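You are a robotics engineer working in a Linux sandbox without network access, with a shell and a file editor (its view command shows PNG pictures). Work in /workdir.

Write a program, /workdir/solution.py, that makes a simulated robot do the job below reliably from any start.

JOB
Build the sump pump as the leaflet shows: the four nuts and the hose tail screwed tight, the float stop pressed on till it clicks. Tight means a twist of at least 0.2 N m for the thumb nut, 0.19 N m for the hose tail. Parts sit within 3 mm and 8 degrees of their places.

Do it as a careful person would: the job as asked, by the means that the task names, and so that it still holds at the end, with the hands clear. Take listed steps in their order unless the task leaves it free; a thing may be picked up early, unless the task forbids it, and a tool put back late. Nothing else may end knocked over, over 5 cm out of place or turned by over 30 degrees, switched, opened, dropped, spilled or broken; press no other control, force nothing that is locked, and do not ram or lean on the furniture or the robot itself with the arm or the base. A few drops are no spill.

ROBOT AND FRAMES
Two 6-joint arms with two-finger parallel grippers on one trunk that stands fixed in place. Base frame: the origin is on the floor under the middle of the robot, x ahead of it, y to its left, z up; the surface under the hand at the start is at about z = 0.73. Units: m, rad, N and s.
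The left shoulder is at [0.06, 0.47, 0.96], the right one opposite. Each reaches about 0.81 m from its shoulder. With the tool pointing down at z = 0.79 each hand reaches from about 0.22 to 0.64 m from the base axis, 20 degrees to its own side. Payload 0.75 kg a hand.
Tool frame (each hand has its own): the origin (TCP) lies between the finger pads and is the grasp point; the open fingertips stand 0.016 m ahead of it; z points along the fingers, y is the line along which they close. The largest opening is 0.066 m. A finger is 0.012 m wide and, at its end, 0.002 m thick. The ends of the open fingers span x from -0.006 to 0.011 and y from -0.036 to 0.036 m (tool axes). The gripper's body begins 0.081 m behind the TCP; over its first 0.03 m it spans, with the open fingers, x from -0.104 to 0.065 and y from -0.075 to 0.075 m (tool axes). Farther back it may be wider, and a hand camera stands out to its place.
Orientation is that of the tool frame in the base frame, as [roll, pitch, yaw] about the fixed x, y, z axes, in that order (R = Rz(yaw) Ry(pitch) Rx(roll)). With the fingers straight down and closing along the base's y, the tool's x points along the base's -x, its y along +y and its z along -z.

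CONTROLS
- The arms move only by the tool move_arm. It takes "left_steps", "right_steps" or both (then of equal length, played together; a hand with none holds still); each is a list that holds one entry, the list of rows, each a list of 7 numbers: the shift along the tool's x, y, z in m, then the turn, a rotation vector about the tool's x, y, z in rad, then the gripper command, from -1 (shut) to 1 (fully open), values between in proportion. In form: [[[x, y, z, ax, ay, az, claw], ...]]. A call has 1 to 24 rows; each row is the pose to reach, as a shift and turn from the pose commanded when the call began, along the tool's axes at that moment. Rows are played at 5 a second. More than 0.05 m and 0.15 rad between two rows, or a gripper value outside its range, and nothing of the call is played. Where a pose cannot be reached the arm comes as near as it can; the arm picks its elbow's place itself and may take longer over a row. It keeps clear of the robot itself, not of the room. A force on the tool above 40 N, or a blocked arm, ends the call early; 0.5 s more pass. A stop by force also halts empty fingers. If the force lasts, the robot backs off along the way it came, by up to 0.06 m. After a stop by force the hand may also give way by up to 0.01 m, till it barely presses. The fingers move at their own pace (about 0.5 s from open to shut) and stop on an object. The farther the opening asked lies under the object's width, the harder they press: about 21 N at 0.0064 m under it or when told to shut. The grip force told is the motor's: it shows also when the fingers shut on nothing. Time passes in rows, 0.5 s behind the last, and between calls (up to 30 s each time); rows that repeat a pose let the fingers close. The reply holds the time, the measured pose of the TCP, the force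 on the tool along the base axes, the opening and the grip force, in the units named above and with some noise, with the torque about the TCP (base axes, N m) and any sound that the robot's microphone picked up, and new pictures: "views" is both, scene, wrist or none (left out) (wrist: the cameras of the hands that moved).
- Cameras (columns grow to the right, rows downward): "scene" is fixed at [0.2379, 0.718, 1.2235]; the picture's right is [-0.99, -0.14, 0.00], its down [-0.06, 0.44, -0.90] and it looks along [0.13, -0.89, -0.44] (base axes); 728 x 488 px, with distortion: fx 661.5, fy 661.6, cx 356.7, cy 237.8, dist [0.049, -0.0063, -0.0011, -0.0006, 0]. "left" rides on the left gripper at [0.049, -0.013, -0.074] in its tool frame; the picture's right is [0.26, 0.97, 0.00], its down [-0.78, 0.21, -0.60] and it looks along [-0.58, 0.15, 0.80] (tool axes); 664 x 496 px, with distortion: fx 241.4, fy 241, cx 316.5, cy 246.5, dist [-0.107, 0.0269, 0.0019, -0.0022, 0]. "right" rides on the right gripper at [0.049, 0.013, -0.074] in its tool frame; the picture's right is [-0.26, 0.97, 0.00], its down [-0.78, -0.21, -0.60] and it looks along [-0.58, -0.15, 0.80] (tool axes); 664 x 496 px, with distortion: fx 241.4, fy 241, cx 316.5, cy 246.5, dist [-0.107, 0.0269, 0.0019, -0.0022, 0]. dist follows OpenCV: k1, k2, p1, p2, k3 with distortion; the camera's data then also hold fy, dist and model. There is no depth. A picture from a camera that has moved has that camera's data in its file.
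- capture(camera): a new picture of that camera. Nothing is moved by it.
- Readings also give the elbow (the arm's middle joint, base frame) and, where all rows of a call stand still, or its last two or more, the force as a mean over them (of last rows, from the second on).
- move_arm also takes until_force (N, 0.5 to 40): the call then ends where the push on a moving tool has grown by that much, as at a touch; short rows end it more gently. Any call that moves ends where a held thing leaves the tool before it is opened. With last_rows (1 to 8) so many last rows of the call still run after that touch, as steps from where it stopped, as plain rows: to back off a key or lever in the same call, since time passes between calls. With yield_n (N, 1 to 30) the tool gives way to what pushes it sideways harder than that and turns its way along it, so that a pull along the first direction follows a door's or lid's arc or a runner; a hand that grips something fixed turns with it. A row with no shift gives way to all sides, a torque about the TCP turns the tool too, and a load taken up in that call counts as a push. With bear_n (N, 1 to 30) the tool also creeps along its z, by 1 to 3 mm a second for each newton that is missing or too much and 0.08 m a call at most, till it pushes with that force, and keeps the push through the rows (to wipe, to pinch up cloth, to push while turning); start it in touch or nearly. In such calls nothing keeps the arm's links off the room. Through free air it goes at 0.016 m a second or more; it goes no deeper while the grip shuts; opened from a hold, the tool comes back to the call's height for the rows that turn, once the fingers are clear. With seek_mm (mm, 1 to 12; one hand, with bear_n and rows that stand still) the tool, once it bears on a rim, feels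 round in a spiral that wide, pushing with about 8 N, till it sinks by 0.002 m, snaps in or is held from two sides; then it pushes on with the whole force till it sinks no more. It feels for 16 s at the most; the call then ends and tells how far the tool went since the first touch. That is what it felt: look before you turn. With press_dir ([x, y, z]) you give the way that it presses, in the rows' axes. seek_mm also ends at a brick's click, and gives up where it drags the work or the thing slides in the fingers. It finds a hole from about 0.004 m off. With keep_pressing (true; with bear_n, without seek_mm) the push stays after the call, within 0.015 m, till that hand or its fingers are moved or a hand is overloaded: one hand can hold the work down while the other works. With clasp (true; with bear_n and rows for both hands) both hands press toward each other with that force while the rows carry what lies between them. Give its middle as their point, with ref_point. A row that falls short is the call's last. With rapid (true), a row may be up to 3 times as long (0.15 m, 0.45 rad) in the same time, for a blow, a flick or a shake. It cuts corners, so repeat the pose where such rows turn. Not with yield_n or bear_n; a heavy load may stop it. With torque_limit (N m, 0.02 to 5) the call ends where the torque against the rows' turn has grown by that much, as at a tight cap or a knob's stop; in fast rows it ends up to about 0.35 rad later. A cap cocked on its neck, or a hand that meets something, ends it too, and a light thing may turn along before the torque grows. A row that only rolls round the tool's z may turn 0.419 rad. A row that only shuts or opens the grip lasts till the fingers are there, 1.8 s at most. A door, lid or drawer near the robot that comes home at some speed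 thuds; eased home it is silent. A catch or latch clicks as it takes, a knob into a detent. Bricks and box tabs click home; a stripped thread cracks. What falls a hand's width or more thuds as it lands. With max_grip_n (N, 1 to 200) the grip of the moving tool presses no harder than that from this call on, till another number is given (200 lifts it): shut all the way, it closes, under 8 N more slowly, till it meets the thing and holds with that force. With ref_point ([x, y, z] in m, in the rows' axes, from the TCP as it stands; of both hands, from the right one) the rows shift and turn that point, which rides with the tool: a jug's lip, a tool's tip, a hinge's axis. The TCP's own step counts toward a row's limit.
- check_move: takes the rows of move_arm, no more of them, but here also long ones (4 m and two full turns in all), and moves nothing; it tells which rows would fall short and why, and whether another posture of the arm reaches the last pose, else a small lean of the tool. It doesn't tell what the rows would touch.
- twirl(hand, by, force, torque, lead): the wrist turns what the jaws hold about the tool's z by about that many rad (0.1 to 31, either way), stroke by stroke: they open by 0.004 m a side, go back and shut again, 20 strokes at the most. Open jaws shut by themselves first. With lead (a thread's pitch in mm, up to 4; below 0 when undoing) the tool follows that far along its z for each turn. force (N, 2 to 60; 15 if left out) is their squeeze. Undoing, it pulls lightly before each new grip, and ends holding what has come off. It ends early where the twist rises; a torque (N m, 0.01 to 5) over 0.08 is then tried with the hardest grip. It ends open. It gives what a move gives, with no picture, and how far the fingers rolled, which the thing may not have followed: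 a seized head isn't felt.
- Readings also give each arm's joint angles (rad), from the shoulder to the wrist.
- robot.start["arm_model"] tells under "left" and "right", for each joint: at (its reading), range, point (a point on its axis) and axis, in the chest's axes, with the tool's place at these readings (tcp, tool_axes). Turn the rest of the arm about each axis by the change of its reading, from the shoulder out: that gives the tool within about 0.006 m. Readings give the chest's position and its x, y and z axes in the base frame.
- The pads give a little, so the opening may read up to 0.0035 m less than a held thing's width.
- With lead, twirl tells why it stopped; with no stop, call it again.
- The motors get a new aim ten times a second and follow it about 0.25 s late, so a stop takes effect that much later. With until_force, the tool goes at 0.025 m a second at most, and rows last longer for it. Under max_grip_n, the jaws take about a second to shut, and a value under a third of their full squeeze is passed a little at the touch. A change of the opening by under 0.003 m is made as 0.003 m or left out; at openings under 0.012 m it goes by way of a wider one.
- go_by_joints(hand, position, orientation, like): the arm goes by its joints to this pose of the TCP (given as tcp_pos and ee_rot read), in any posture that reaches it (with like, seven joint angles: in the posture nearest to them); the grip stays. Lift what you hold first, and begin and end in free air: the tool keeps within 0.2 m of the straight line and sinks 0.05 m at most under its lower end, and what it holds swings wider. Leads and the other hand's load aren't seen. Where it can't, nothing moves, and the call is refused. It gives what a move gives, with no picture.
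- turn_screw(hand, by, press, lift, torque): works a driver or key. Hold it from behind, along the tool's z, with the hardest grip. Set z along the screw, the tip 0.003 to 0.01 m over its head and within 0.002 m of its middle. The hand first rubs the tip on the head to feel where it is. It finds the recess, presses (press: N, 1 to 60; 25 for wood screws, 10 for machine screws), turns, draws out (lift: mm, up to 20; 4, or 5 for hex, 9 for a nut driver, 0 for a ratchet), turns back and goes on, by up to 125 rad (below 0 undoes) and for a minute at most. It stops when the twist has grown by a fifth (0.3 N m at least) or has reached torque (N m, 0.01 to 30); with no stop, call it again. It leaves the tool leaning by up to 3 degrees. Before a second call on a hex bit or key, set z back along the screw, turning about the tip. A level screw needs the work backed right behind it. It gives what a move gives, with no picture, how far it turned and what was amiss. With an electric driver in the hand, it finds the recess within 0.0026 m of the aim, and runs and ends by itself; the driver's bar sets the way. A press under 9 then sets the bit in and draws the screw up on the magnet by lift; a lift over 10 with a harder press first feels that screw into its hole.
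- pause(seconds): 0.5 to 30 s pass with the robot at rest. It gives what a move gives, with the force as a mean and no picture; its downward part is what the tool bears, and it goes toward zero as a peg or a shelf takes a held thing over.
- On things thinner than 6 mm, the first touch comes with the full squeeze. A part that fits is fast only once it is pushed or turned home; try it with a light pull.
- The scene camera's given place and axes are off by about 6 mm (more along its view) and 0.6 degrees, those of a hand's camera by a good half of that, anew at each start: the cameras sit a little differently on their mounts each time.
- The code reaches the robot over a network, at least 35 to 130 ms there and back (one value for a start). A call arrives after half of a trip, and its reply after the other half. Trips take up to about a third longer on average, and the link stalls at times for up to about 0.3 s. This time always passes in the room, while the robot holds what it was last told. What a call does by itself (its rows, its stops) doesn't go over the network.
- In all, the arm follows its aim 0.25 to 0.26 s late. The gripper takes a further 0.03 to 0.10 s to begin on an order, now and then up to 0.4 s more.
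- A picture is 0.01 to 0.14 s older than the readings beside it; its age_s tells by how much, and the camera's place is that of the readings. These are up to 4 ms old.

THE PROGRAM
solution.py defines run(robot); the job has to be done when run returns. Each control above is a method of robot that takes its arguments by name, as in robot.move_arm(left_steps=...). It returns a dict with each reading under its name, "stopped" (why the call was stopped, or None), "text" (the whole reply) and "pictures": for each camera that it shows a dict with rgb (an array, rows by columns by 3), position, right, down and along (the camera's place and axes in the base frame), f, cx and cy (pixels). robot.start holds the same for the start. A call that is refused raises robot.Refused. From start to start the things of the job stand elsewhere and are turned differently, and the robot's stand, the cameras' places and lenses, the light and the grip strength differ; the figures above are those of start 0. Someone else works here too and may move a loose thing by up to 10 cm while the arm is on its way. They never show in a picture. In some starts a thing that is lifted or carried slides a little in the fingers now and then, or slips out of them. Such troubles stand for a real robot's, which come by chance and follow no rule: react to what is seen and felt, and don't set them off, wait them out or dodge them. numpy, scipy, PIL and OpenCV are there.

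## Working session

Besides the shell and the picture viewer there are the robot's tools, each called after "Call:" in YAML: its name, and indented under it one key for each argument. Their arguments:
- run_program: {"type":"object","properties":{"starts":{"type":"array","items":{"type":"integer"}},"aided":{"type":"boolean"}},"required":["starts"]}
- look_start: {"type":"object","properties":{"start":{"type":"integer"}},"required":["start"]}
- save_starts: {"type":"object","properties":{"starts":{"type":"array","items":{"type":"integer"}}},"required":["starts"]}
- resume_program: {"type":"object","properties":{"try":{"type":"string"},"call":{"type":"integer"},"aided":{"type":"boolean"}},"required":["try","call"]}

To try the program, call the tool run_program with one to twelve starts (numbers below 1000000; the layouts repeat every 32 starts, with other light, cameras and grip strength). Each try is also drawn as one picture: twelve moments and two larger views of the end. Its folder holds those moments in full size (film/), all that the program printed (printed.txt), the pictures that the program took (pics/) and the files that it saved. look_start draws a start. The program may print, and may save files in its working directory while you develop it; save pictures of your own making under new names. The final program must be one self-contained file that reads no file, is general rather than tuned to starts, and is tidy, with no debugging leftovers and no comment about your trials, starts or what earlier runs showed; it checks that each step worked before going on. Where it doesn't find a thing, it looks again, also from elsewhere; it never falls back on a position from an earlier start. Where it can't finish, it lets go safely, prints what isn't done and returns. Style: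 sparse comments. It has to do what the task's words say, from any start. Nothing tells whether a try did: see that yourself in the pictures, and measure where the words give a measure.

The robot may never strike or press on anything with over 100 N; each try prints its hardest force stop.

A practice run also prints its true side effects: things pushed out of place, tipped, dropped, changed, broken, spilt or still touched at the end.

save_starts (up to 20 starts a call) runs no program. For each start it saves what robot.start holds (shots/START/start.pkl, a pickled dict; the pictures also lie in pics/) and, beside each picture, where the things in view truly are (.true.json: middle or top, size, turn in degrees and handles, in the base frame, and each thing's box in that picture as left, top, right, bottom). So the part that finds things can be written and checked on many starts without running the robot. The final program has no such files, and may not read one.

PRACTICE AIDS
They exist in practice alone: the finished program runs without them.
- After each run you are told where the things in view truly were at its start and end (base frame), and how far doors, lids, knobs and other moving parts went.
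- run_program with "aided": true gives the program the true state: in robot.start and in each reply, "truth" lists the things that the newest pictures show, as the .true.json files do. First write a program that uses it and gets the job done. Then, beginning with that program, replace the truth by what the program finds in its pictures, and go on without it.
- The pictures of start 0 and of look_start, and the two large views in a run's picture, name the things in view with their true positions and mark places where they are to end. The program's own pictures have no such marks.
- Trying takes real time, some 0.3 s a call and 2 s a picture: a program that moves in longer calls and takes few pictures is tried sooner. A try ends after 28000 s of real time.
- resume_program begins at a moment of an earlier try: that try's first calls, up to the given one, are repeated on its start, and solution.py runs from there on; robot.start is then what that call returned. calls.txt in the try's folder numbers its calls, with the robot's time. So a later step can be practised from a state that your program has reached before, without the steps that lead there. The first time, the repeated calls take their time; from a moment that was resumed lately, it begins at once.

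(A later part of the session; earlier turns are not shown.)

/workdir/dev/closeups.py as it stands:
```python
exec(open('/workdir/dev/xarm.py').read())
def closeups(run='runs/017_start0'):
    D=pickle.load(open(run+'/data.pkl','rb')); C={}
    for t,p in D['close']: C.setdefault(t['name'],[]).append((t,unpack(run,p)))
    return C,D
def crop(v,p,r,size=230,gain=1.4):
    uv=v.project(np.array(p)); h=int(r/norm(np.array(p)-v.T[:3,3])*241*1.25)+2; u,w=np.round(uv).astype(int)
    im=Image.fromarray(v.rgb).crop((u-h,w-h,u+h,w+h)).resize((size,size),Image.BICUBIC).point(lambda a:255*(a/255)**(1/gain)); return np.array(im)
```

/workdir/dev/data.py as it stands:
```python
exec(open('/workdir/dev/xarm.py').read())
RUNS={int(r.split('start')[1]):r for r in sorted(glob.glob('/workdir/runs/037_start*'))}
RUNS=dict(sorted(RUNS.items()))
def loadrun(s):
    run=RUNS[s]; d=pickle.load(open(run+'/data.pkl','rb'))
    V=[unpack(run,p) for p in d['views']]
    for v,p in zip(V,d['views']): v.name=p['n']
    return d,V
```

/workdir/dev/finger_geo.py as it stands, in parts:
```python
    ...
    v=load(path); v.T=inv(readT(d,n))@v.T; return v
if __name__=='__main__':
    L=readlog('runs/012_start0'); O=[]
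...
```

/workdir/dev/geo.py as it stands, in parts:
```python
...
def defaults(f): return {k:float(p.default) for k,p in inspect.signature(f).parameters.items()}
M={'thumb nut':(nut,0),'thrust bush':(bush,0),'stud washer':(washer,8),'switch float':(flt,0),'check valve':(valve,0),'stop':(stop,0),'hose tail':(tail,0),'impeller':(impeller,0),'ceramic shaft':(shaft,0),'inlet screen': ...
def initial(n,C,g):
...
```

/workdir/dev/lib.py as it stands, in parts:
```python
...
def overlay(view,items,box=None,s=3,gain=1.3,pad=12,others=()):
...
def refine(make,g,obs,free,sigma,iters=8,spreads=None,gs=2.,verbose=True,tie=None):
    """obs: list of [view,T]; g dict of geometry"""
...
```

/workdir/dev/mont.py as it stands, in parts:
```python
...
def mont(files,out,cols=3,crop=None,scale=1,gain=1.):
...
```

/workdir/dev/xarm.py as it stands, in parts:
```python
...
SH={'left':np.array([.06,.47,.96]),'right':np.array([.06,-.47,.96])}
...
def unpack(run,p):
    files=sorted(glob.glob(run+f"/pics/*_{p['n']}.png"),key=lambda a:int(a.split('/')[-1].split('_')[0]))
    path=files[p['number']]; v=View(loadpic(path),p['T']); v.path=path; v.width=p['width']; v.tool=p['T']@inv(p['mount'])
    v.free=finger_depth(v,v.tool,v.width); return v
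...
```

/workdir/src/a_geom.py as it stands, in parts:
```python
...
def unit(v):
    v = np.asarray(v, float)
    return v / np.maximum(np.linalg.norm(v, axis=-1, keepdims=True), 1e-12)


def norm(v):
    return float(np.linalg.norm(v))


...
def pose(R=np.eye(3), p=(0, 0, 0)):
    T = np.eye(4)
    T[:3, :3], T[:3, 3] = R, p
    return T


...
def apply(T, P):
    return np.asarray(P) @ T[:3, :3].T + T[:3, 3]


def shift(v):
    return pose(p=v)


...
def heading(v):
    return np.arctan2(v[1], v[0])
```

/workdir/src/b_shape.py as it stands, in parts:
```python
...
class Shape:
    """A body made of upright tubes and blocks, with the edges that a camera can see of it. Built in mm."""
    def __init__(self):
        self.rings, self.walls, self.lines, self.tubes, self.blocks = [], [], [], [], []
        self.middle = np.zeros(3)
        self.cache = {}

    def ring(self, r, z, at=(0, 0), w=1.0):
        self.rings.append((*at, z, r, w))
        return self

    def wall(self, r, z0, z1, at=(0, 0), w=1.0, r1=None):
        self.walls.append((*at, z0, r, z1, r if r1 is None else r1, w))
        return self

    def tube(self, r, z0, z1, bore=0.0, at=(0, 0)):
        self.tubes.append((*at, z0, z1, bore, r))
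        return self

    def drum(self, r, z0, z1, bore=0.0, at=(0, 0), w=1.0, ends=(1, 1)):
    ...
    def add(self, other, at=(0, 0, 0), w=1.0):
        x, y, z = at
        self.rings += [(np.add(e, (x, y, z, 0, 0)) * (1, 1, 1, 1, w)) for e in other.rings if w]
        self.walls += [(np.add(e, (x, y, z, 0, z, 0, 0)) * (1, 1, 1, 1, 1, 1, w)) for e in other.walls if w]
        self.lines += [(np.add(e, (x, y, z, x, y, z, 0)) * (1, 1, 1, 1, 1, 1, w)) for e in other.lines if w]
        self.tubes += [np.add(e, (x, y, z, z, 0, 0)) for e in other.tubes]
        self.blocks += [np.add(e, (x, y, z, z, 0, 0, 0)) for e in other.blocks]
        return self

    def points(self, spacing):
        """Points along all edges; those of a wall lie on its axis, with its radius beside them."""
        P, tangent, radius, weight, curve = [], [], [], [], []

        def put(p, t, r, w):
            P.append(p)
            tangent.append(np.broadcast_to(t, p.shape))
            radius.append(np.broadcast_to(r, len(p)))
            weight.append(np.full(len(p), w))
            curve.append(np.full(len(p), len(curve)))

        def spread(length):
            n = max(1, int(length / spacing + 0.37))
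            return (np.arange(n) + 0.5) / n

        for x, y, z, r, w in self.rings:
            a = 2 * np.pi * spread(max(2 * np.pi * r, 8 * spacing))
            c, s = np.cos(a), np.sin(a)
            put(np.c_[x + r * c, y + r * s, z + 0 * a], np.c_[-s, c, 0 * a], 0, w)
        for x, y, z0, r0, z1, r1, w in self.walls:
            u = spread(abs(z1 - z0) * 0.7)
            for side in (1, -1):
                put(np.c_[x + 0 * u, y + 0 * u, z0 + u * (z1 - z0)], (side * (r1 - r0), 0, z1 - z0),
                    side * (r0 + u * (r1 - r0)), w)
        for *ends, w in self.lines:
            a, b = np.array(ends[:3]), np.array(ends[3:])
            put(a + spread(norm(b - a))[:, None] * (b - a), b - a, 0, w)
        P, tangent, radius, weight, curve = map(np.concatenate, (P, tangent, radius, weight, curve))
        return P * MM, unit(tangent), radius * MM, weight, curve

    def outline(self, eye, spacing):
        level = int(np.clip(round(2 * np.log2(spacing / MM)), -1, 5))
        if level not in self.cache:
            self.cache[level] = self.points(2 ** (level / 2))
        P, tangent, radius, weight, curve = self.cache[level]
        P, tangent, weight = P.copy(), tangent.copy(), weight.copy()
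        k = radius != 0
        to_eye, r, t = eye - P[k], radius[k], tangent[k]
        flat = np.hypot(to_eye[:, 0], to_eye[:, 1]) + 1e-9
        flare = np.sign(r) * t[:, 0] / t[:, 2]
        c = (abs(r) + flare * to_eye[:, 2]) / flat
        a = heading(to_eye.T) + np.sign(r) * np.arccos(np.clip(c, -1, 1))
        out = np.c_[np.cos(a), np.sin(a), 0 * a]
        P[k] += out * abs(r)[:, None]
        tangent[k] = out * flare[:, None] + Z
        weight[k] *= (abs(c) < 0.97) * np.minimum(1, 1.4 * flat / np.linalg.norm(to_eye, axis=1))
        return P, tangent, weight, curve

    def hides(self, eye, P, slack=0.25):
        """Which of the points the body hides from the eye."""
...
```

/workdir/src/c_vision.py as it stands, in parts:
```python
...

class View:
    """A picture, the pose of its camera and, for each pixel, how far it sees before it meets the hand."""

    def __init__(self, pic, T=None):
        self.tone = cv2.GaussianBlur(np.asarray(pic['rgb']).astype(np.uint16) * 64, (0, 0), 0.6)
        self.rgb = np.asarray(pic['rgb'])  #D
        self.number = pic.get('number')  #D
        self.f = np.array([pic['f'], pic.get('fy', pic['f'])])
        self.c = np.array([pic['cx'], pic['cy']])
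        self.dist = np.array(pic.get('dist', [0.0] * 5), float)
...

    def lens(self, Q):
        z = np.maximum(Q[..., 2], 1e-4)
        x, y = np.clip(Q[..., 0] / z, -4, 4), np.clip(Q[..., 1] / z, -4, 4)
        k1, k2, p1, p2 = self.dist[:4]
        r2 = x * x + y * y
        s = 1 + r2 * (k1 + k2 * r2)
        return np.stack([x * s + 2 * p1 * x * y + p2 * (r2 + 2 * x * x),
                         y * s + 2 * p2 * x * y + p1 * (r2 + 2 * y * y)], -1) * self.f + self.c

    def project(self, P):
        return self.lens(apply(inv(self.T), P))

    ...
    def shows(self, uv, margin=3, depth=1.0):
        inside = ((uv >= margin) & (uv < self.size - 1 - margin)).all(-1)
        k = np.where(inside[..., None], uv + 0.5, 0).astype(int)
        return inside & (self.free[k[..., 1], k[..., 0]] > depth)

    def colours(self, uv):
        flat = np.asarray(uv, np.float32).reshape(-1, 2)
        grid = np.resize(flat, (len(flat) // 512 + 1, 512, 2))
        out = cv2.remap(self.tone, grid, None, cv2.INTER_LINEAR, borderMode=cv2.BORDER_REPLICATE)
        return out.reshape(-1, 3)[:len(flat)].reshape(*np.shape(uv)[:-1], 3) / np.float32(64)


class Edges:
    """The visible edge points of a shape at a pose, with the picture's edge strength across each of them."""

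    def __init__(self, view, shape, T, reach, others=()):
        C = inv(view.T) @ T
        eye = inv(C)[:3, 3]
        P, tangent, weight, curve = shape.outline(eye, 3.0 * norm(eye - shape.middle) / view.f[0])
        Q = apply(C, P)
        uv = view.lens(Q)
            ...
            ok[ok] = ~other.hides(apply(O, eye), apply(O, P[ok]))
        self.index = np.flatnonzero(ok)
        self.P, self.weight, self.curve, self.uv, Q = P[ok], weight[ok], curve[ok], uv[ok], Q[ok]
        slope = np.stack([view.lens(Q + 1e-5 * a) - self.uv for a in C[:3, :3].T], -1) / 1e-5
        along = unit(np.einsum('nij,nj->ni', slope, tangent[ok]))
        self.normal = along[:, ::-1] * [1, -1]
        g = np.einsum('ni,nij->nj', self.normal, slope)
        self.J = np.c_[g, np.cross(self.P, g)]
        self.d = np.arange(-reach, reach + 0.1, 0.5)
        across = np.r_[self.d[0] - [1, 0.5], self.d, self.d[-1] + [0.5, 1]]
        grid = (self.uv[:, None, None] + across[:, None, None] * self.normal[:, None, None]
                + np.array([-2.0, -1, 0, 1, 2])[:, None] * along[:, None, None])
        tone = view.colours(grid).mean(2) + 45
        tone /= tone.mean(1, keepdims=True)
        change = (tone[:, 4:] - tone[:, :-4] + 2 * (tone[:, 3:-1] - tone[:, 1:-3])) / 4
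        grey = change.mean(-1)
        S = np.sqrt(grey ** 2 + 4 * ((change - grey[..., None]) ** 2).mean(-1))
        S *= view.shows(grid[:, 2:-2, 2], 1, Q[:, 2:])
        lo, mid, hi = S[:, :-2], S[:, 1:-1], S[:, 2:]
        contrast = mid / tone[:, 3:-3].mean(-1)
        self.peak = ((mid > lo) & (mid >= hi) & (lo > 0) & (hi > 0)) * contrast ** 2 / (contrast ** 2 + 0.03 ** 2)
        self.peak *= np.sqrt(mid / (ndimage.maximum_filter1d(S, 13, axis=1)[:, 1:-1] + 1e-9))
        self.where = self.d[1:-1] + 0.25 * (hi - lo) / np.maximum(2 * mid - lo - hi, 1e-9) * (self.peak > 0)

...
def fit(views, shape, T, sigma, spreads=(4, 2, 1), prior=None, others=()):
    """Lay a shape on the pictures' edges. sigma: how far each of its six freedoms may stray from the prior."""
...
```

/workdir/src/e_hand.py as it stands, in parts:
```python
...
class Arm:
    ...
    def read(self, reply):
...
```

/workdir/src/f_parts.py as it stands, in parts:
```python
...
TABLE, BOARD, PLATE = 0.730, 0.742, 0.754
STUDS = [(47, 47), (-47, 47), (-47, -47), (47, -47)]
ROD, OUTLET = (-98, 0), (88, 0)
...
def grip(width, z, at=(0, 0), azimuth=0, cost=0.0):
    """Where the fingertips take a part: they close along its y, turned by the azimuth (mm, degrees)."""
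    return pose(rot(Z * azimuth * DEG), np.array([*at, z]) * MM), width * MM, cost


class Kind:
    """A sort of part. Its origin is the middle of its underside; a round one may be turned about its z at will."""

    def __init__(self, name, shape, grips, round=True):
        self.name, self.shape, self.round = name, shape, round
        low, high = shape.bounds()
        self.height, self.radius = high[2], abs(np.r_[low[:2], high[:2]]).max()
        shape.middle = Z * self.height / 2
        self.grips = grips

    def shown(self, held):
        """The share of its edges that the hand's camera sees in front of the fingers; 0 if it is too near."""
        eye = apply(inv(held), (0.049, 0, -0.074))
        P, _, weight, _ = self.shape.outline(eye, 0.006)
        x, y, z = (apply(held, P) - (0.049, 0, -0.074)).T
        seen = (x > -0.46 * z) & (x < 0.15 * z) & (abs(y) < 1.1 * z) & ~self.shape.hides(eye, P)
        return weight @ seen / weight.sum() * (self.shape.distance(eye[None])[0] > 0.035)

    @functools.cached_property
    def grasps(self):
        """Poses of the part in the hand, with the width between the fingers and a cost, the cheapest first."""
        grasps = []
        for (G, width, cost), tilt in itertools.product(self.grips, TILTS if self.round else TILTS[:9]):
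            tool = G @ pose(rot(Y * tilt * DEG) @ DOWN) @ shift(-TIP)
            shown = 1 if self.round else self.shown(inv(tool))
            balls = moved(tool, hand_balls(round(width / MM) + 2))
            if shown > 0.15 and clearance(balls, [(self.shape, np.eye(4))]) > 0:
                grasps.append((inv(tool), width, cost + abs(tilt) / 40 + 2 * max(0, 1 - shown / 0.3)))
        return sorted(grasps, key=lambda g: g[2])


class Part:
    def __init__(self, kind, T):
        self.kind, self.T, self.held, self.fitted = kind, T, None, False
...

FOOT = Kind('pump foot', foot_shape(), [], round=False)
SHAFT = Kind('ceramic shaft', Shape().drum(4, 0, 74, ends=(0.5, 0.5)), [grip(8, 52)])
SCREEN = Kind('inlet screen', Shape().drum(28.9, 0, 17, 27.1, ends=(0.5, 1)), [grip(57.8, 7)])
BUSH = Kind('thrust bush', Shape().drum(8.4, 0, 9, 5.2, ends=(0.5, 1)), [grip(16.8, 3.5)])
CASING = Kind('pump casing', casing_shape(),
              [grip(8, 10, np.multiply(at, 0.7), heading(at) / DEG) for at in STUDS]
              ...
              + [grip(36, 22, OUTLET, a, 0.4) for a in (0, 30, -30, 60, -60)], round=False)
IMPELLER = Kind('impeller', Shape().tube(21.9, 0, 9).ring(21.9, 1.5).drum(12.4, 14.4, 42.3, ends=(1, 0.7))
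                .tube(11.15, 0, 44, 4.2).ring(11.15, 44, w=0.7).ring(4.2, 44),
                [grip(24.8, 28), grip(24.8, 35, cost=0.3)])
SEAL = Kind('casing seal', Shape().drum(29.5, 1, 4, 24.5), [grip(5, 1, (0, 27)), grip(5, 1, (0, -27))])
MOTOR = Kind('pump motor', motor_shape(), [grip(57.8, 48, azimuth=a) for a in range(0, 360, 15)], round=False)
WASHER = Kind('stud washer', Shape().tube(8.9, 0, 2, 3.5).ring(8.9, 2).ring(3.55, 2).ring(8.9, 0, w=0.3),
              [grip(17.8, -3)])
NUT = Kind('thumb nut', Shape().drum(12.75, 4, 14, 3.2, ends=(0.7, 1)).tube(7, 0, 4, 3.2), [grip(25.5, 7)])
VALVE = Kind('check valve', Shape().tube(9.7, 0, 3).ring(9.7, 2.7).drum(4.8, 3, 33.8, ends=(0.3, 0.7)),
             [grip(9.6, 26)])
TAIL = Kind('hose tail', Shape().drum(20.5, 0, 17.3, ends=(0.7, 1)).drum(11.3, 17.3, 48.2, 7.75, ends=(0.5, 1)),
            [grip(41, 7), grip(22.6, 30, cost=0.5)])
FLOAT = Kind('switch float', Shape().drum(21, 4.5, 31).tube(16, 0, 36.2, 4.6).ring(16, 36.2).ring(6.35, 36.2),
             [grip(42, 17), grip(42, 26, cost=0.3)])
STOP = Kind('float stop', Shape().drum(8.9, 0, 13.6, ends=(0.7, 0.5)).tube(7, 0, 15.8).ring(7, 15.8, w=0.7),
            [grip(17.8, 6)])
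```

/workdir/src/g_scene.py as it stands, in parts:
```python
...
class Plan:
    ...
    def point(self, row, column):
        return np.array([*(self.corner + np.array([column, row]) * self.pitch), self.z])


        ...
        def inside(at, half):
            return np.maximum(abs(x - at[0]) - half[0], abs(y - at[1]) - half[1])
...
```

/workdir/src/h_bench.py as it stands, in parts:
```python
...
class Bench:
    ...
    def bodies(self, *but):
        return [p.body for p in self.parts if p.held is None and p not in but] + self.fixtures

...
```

View /tmp/m.png

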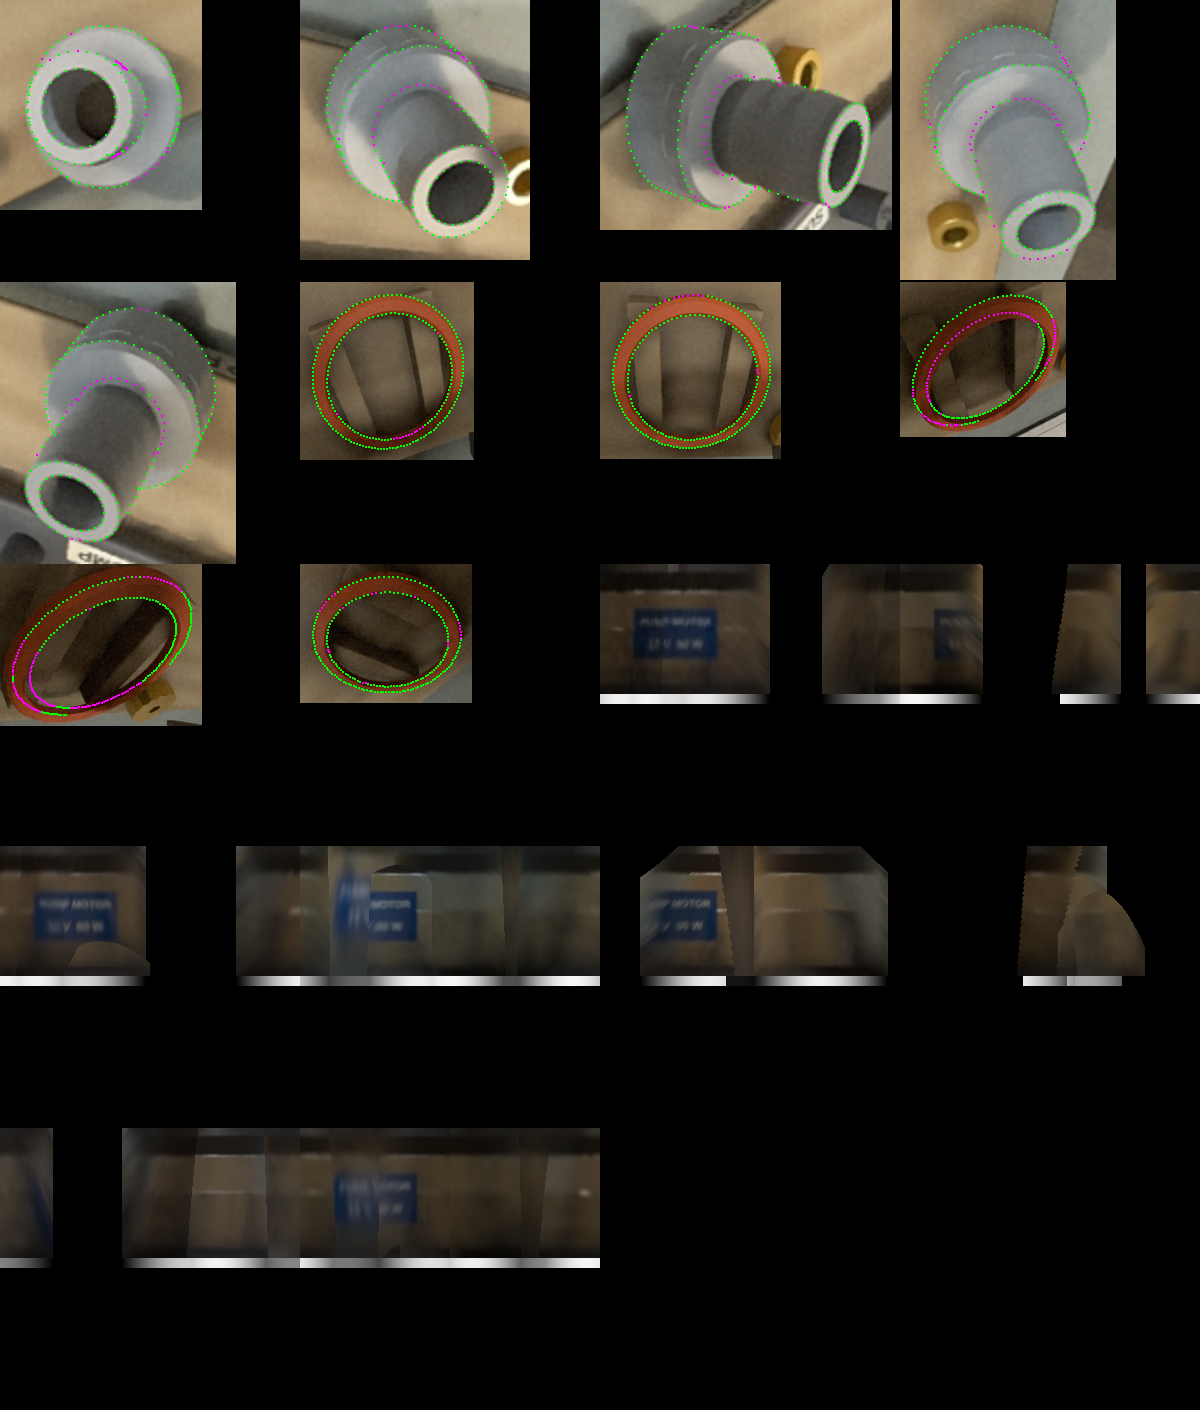

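```bash
cd /workdir; export OMP_NUM_THREADS=1 OPENBLAS_NUM_THREADS=1; python3 - <<'E'
import re
def sub(f,a,b,n=1):
    s=open(f).read(); assert a in s,(f,a); open(f,'w').write(s.replace(a,b,n))
f='src/b_shape.py'
sub(f,"self.rings, self.walls, self.lines, self.tubes, self.blocks = [], [], [], [], []","self.rings, self.walls, self.lines, self.tubes, self.blocks = [], [], [], [], []")
sub(f,"""    def ring(self, r, z, at=(0, 0), w=1.0):
        self.rings.append((*at, z, r, w))""","""    def ring(self, r, z, at=(0, 0), w=1.0, cord=0.0):
        self.rings.append((*at, z, r, cord, w))""")
sub(f,"(np.add(e, (x, y, z, 0, 0)) * (1, 1, 1, 1, w)) for e in other.rings","(np.add(e, (x, y, z, 0, 0, 0)) * (1, 1, 1, 1, 1, w)) for e in other.rings")
sub(f,"for x, y, z, r, w in self.rings:","for x, y, z, r, cord, w in self.rings:")
sub(f,"np.c_[-s, c, 0 * a], 0, w)","np.c_[-s, c, 0 * a], cord, w)")
sub(f,"those of a wall lie on its axis, with its radius beside them.","those of a wall or a cord lie on its axis, with its radius beside them.")
sub(f,"""        k = radius != 0
""","""        k = tangent[:, 2] == 0
        P[k] += unit(np.cross(tangent[k], eye - P[k])) * radius[k, None]
        k = ~k & (radius != 0)
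""")
f='src/c_vision.py'
sub(f,'''class View:
''','''WOOD, BLUE, GREEN, RED, YELLOW, GLARE, GREY, DARK = (1 << k for k in range(8))


def chroma(rgb):
    """Logarithms of red over green, of green and of blue over green."""
    tone = np.log(rgb + np.float32(4))
    return tone - tone[..., 1:2] * np.float32([1, 0, 1])


def paints(rgb, wood):
    """The colour classes of pixels, one bit each, judged against the wood as that camera shows it."""
    red, light, blue = np.moveaxis(chroma(rgb) - wood, -1, 0)
    grey = (abs(red + 0.18) < 0.13) & (abs(blue - 0.27) < 0.17)
    classes = ((abs(red) < 0.1) & (abs(blue) < 0.12), (blue > 0.48) & (red < -0.25), (red < -0.42) & (blue < 0.4),
               red > 0.33, (blue < -0.2) & (red < 0.3), (light > 0.45) & (red < -0.09) & (blue < 0.22), grey,
               grey & (light < -0.45))
    return sum(c.astype(np.uint8) << k for k, c in enumerate(classes))


def edge_field(rgb):
    """Edges as complex numbers: their size is up to 1, their angle twice that of the edge's normal."""
    tone = np.log(rgb + np.float32(30))
    tone = 2 * tone - tone.mean(-1, keepdims=True)
    gx, gy = (cv2.Sobel(tone, -1, *d, scale=1 / 8) for d in ((1, 0), (0, 1)))
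    field = (gx * gx - gy * gy).mean(-1) + 2j * (gx * gy).mean(-1)
    return field / (cv2.dilate(abs(field), np.ones((3, 3))) + 0.022 ** 2)


class View:
''')
sub(f,'''    def lens(self, Q):
''','''    @functools.cached_property
    def paint(self):
        bits = paints(self.tone / np.float32(64), self.arm.wood)
        return bits | np.roll(bits, 1, 0) | np.roll(bits, -1, 0) | np.roll(bits, 1, 1) | np.roll(bits, -1, 1)

    @functools.cached_property
    def field(self):
        return ndimage.gaussian_filter(edge_field(self.tone / np.float32(64)), 0.9) * (self.free > 1)

    def pick(self, image, uv):
        k = np.clip(uv + 0.5, 0, self.size - 1).astype(int)
        return image[k[..., 1], k[..., 0]]

    def lens(self, Q):
''')
sub(f,'''        k = np.where(inside[..., None], uv + 0.5, 0).astype(int)
        return inside & (self.free[k[..., 1], k[..., 0]] > depth)
''','''        return inside & (self.pick(self.free, uv) > depth)

    def sees(self, P, bodies=()):
        """Which points show in the picture, hidden neither by the hand nor by the bodies."""
        Q = apply(inv(self.T), P)
        ok = self.shows(self.lens(Q), 3, Q[:, 2]) & (Q[:, 2] > 0.01)
        for shape, T in bodies:
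            ok[ok] = ~shape.hides(apply(inv(T), self.T[:3, 3]), apply(inv(T), P[ok]))
        return ok
''')
s=open(f).read()
a=s.index('class Edges:'); b=s.index("        self.d = np.arange(-reach")
s=s[:a]+'''class Outline:
    """The visible edge points of a shape at a pose, and how they move across themselves as the pose changes."""

    def __init__(self, view, shape, T, others=(), spacing=3.0):
        C = inv(view.T) @ T
        eye = inv(C)[:3, 3]
        P, tangent, weight, curve = shape.outline(eye, spacing * norm(eye - shape.middle) / view.f[0])
        ok = view.sees(apply(T, P), [(shape, T), *others])
        self.index = np.flatnonzero(ok)  #D
        self.P, self.weight, self.Q = P[ok], weight[ok], apply(C, P[ok])
        self.uv = view.lens(self.Q)
        slope = np.stack([view.lens(self.Q + 1e-5 * a) - self.uv for a in C[:3, :3].T], -1) / 1e-5
        self.along = unit(np.einsum('nij,nj->ni', slope, tangent[ok]))
        self.normal = self.along[:, ::-1] * [1, -1]
        g = np.einsum('ni,nij->nj', self.normal, slope)
        self.J = np.c_[g, np.cross(self.P, g)]


class Edges(Outline):
    """An outline with the picture's edge strength across each of its points."""

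    def __init__(self, view, shape, T, reach, others=()):
        super().__init__(view, shape, T, others)
'''+s[b:]
s=s.replace("[:, None] * along[:, None, None])","[:, None] * self.along[:, None, None])").replace("1, Q[:, 2:])","1, self.Q[:, 2:])")
open(f,'w').write(s)
f='src/f_parts.py'
sub(f,"def __init__(self, name, shape, grips, round=True):\n        self.name, self.shape, self.round = name, shape, round","def __init__(self, name, paint, shape, grips, round=True, number=1):\n        self.name, self.paint, self.shape, self.round, self.number = name, paint, shape, round, number")
s=open(f).read()
for n,p in {'pump foot':'DARK','ceramic shaft':'GREY','inlet screen':'GREY','thrust bush':'YELLOW | GLARE','pump casing':'BLUE','impeller':'GREY','casing seal':'RED','pump motor':'DARK','stud washer':'GREY','thumb nut':'YELLOW | GLARE','check valve':'RED','hose tail':'GREY','switch float':'YELLOW','float stop':'GREEN'}.items():
    assert f"Kind('{n}', " in s; s=s.replace(f"Kind('{n}', ",f"Kind('{n}', {p}, ")
s=s.replace("[grip(17.8, -3)])","[grip(17.8, -3)], number=4)").replace("[grip(25.5, 7)])","[grip(25.5, 7)], number=4)")
s=s.replace("Shape().drum(29.5, 1, 4, 24.5)","Shape().tube(29.2, 0, 5, 24.8).ring(27, 2.5, cord=2.5).ring(27, 2.5, cord=-2.5)")
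s=s.replace("Shape().drum(20.5, 0, 17.3, ends=(0.7, 1)).drum(11.3, 17.3, 48.2, 7.75, ends=(0.5, 1)),","Shape().drum(20.6, 0, 16.8, ends=(0.7, 1)).tube(11.25, 16.8, 48, 7.8).ring(11.25, 48)\n            .ring(7.8, 48).wall(12.05, 22, 44, w=0.6),")
open(f,'w').write(s)
E
cat > /tmp/t.py <<'E'
exec(open('/workdir/dev/geo.py').read())
C,D=closeups()
ims=[]
def tail(r=20.5,hb=17.3,rs=12.,r0=10.3,rt=11.3,h=48.2,b=7.75,z0=0): return Shape().drum(r,z0,hb,ends=(.7,1)).tube(r0,hb,h,b).wall(rs,22,h-4,w=.6).ring(r0,hb,w=.5).ring(rt,h).ring(b,h).tube(rt,22,h,b)
M['hose tail']=(tail,0); g=defaults(tail); obs=initial('hose tail',C,g)
g=refine(tail,g,obs,['r','hb','rs','r0','rt','h','b'],[.005]*3+[.01]*3,tie=[.001]*3+[.01]*3)
ims=[overlay(v,[(tail(**g),T)],s=240) for v,T in obs]
def seal(r=27,c=2.5): return Shape().ring(r,2.5,cord=c).ring(r,2.5,cord=-c).tube(28.5,1,4,25.5)
M['casing seal']=(seal,10); g=defaults(seal); obs=initial('casing seal',C,g)
g=refine(seal,g,obs,['r','c'],[.005]*3+[.01]*3,tie=[.001]*3+[.01]*3)
ims+=[overlay(v,[(seal(**g),T)],s=240) for v,T in obs]
mont(ims,'/tmp/m.png',5)
t,v=C['stop'][0]; uv=v.project(np.array(t['centre'])); print(chroma(v.colours(uv[None]+[[0,0],[5,5],[60,0],[-60,0],[0,60],[0,-60]])))
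E
python3 /tmp/t.py
```

```text
r=20.62(0.14), hb=16.52(0.21), rs=12.09(0.11), r0=10.54(0.14), rt=11.26(0.09), h=47.93(0.36), b=7.81(0.07)
scores [0.75 0.76 0.77 0.72 0.84]
r=26.71(0.25), c=2.69(0.03)
scores [0.78 0.79 0.84 0.42 0.82]
[[-0.68  5.07 -0.55]
 [-0.69  5.05 -0.56]
 [ 0.19  4.84 -0.35]
 [ 0.16  4.87 -0.34]
 [ 0.17  4.78 -0.31]
 [ 0.15  4.78 -0.31]]
```

View /tmp/m.png

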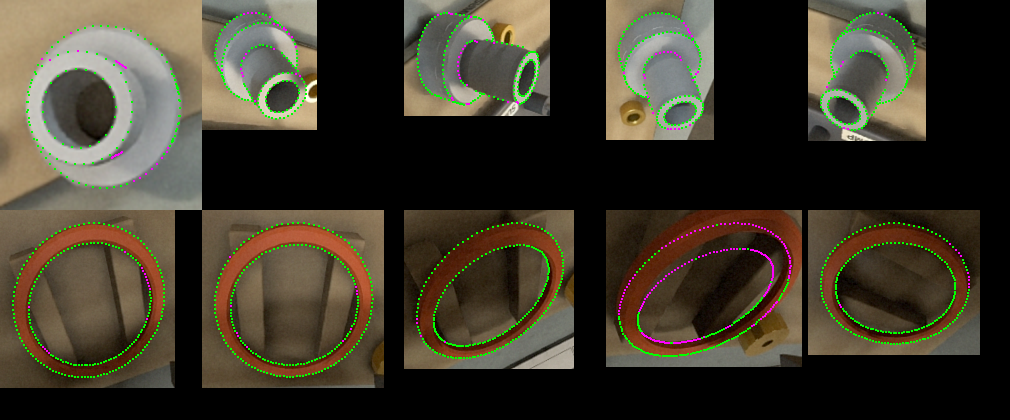

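```bash
cd /workdir; export OMP_NUM_THREADS=1 OPENBLAS_NUM_THREADS=1; cat > dev/ed.py <<'E'
def sub(f,a,b,n=1):
    f='/workdir/src/'+f if not f.startswith('/') else f
    s=open(f).read(); assert a in s,(f,a); assert n!=1 or s.count(a)==1,('ambiguous',f,a); open(f,'w').write(s.replace(a,b))
def between(f,a,b,new):
    f='/workdir/src/'+f; s=open(f).read(); i=s.index(a); j=s.index(b,i) if b else len(s); open(f,'w').write(s[:i]+new+s[j:])
E
python3 - <<'E'
exec(open('dev/ed.py').read())
sub('c_vision.py',"(blue < -0.2) & (red < 0.3)","(blue < -0.2) & (abs(red) < 0.3)")
sub('f_parts.py',"Shape().tube(29.2, 0, 5, 24.8).ring(27, 2.5, cord=2.5).ring(27, 2.5, cord=-2.5)","Shape().tube(29.3, 1.6, 3.4, 24.5).tube(27.8, 0, 5, 26)\n            .ring(26.9, 2.5, cord=2.65).ring(26.9, 2.5, cord=-2.65)")
sub('f_parts.py',"""Shape().drum(20.6, 0, 16.8, ends=(0.7, 1)).tube(11.25, 16.8, 48, 7.8).ring(11.25, 48)
            .ring(7.8, 48).wall(12.05, 22, 44, w=0.6),""","""Shape().drum(20.6, 0, 16.6, ends=(0.7, 1)).tube(10.5, 16.6, 22).ring(10.5, 16.6, w=0.4)
            .tube(11.25, 22, 48, 7.8).wall(12.1, 22, 44, w=0.6).ring(11.25, 48).ring(7.8, 48),""")
E
cat > src/g2_find.py <<'E'


PITCH_XY = 0.002
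GRID = np.stack(np.meshgrid(np.arange(0.12, 0.8, PITCH_XY), np.arange(-0.8, 0.56, PITCH_XY), [BOARD + 0.005],
                            indexing='ij'), -1)[:, :, 0]


def worth(view, P):
    """How well a picture shows points: best from near and from straight above."""
    away = view.T[:3, 3] - P
    return view.sees(P) * unit(away)[:, 2] ** 3 / (away ** 2).sum(1)


class Map:
    """What several pictures show of the bench, seen from above: for each colour its share and its edges."""

    def __init__(self, views):
        P = GRID.reshape(-1, 3)
        self.layers, total = np.zeros((8, len(P), 4), np.float32), np.full(len(P), 1e-3, np.float32)
        for view in views:
            k = np.flatnonzero(np.linalg.norm(P - view.T[:3, 3], axis=1) < 2 * (view.T[2, 3] - BOARD))
            uv, w = view.project(P[k]), worth(view, P[k]) ** 2
            x, y = ((view.project(P[k] + a * 1e-4) - uv) @ [1, 1j] for a in (X, Y))
            edge, paint = view.pick(view.field, uv), view.pick(view.paint, uv)
            normal = np.sqrt(edge).conj()
            turned = abs(edge) * np.exp(2j * np.arctan2((normal * y).real, (normal * x).real))
            total[k] += w
            for bit, layer in enumerate(self.layers):
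                m = (paint >> bit) % 2 > 0
                layer[k[m]] += np.c_[w, w * abs(edge), w * turned.real, w * turned.imag][m]
        self.layers = (self.layers / total[:, None]).reshape(8, *GRID.shape[:2], 4)
        self.seen = total.reshape(GRID.shape[:2]) > 5

    def layer(self, paint):
        return sum(layer for bit, layer in enumerate(self.layers) if paint >> bit & 1)

    def board(self):
        """The pose of the wooden board."""
        wood = self.layer(WOOD)[..., 0] * self.seen - 0.5 * self.seen
        u, v = np.meshgrid(np.arange(-120, 121), np.arange(-230, 231), indexing='ij')
        options = []
        for yaw in np.arange(-10, 10.1, 0.7) * DEG:
            out = np.maximum(abs(u * np.cos(yaw) + v * np.sin(yaw)) - BOARD_HALF[0] / PITCH_XY,
                             abs(v * np.cos(yaw) - u * np.sin(yaw)) - BOARD_HALF[1] / PITCH_XY) - 0.5
            kernel = np.clip(-out, -1, 1) * (abs(out) < 12)
            match = cv2.filter2D(wood, -1, kernel.astype(np.float32), borderType=cv2.BORDER_CONSTANT)
            x, y, _ = GRID.reshape(-1, 3)[match.argmax()]
            options.append((match.max(), pose(rot(Z * yaw), (x, y, BOARD))))
        return max(options, key=lambda o: o[0])[1]

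    def spots(self, kind, allowed, number):
        """Where edges that border on a part's colour run every way, the likeliest place first."""
        size = max(kind.radius * (0.6 if kind.round else 0.3), 0.007) / PITCH_XY
        _, amount, c, s = cv2.split(cv2.GaussianBlur(self.layer(kind.paint) * allowed[..., None], (0, 0), size))
        cue = (amount - np.hypot(c, s)) * allowed
        peaks = (cue == ndimage.maximum_filter(cue, int(2 * size) + 1)) & (cue > max(0.003, 0.12 * cue.max()))
        return GRID[peaks][np.argsort(-cue[peaks])[:number]]


def sweep(views, kind, T, reach, others):
    """Slide a part over the bench from a pose to where it matches the pictures' edges and colours best."""
    u = np.arange(-reach, reach + 1e-6, max(0.0015, reach / 12))
    moves = np.stack(np.meshgrid(u, u, [0]), -1).reshape(-1, 3)
    middle, skin = apply(T, kind.shape.middle), kind.shape.skin()
    skin = apply(T, skin[::len(skin) // 40 + 1])
    edges, count, colours = 0, 6.0, []
    for view in views:
        line = Outline(view, kind.shape, T, others, max(4, kind.radius / 0.007))
        slide = view.project(middle + moves) - view.project(middle)
        match = view.pick(view.field, line.uv[:, None] + slide) * (line.normal @ [1, -1j])[:, None] ** 2
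        edges, count = edges + line.weight @ match.real, count + line.weight.sum()
        colours.append(view.pick(view.paint, view.project(skin[view.sees(skin, others)])[:, None] + slide))
    colours = np.vstack(colours) & kind.paint > 0
    score = edges / count * (0.3 + colours.sum(0) / (len(colours) + 1))
    return score.max(), shift(moves[score.argmax()]) @ T


def attitudes(kind, tipped):
    """The ways a part may be turned as it rests."""
    if not kind.round:
        leans = [0.17 * rot(Z * a * DEG) @ X for a in range(0, 360, 90)] if tipped else [0 * X]
        return [rot(lean) @ rot(Z * a * DEG) for lean in leans for a in range(0, 90 if kind is MOTOR else 360, 6)]
    if not tipped:
        return [np.eye(3)]
    return [rot(X * np.pi)] + [rot(rot(Z * a * DEG) @ X * tilt * DEG) for tilt, n in ((18, 8), (34, 12), (54, 12), (90, 20))
                               for a in range(0, 360, 360 // n)]


def colour_share(view, kind, T, others):
    skin = apply(T, kind.shape.skin())
    match = view.pick(view.paint, view.project(skin[view.sees(skin, others)])) & kind.paint > 0
    return match.sum() / (len(match) + 1)


def resting(kind, R, point, floor):
    return pose(R, [*(point - R @ kind.shape.middle)[:2], floor - (kind.shape.skin() @ R[2]).min()])


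def match(views, kind, point, floors, others, reach):
    """The pose near a point that explains the pictures best, with its score."""
    views = sorted(views, key=lambda v: -worth(v, point[None])[0])[:3]
    views = [v for v in views if worth(v, point[None])[0] > 0.15 * worth(views[0], point[None])[0]]
    best = 0, None
    for tipped in (False, True) if views else ():
        options = [sweep(views, kind, resting(kind, R, point, floor), reach, others)
                   for R in attitudes(kind, tipped) for floor in (floors if R[2, 2] > 0.999 or R[2, 2] < 0.1 else floors[:1])]
        options.sort(key=lambda o: -o[0])
        for _, T in [o for o in options[:4] if o[0] > 0.8 * options[0][0] and o[0] > 0.1]:
            lean = 0.15 if tipped else 0.02
            T = fit(views, kind.shape, T, [0.003, 0.003, 0.003, lean, lean, 0.01 if kind.round else 0.1], (2.5, 1.5, 1.5), None, others).T
            fits = [fit([v], kind.shape, T, [0.001] * 3 + [0.01] * 3, (1.5, 1), None, others) for v in views]
            score = sum(f.count * f.score * min(1, 0.3 + colour_share(v, kind, f.T, others)) for f, v in zip(fits, views)) / sum(f.count + 1 for f in fits)
            best = max(best, (score - 0.03 * tipped, T), key=lambda o: o[0])
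        if best[0] > 0.66 and len(floors) == 1:
            break
    return best
E
python3 - <<'E'
exec(open('/workdir/dev/ed.py').read())
sub('f_parts.py',"STUDS = [","BOARD_HALF = np.array([0.16, 0.4])\nSTUDS = [")
E
cat > dev/det.py <<'E'
exec(open('/workdir/dev/data.py').read())
class FA: pass
def wood_of(views,foot):
    a=np.linspace(0,2*np.pi,200,endpoint=False); d=np.c_[np.cos(a),np.sin(a),0*a]; d/=abs(d).max(1)[:,None]
    P=apply(foot,np.vstack([d*(.12+e,.068+e,0)+(-.005,0,-.012) for e in(.015,.025,.035)]))
    return np.median(np.vstack([chroma(v.colours(v.project(P[v.sees(P,[(FOOT.shape,foot)])]))) for v in views]),0)
def prepare(s):
    d,V=loadrun(s); E=[(p['n'],unpack(RUNS[s],p)) for p in d['early']]; A={}
    for n in SH: A[n]=FA(); A[n].name=n; A[n].wood=wood_of([v for m,v in E if m==n],d['foot'])
    for v in V: v.arm=A[v.name]
    return d,V
if __name__=='__main__':
  ims=[]
  for s in map(int,sys.argv[1:]):
    d,V=prepare(s); t=time.time(); m=Map(V); t1=time.time(); B=m.board(); sh=[t for t in d['things'] if t['name']=='ceramic shaft'][0]['centre']
    print(s,V[0].arm.wood,V[-1].arm.wood,'board',B[:2,3]*1e3,heading(B[:3,0])/DEG,apply(inv(B),sh)*1e3,t1-t,time.time()-t1)
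    L=m.layers[...,0]; im=sum(L[k][...,None]*np.array(c) for k,c in enumerate([(90,60,20),(0,0,255),(0,255,0),(255,0,0),(255,255,0),(255,0,255),(90,90,90),(-60,-60,-60)]))
    e=np.clip(m.layer(GREY)[...,1]*400,0,255)
    ims+=[np.clip(im,0,255).astype(np.uint8)[::-1,::-1],np.repeat(e[::-1,::-1,None],3,2).astype(np.uint8)]
  mont(ims,'/tmp/m.png',2)
E
python3 dev/det.py 4 5 13 24
```

```text
4 [ 0.24  4.95 -0.41] [ 0.22  4.75 -0.42] board [476.  16.] -0.20000000000000992 [121.78  64.43  37.  ] 1.720005989074707 0.3692626953125
5 [ 0.25  4.78 -0.37] [ 0.23  4.76 -0.37] board [ 484. -182.] -0.20000000000000992 [113.78  62.4   37.  ] 1.5192406177520752 0.36542606353759766
13 [ 0.31  4.92 -0.42] [ 0.22  4.7  -0.42] board [ 536. -178.] 0.49999999999998934 [112.5   57.02  37.  ] 1.4973969459533691 0.36797523498535156
24 [ 0.19  4.87 -0.34] [ 0.25  4.94 -0.36] board [514.  26.] -0.9000000000000092 [122.    64.92  37.  ] 1.4740309715270996 0.38408827781677246
```

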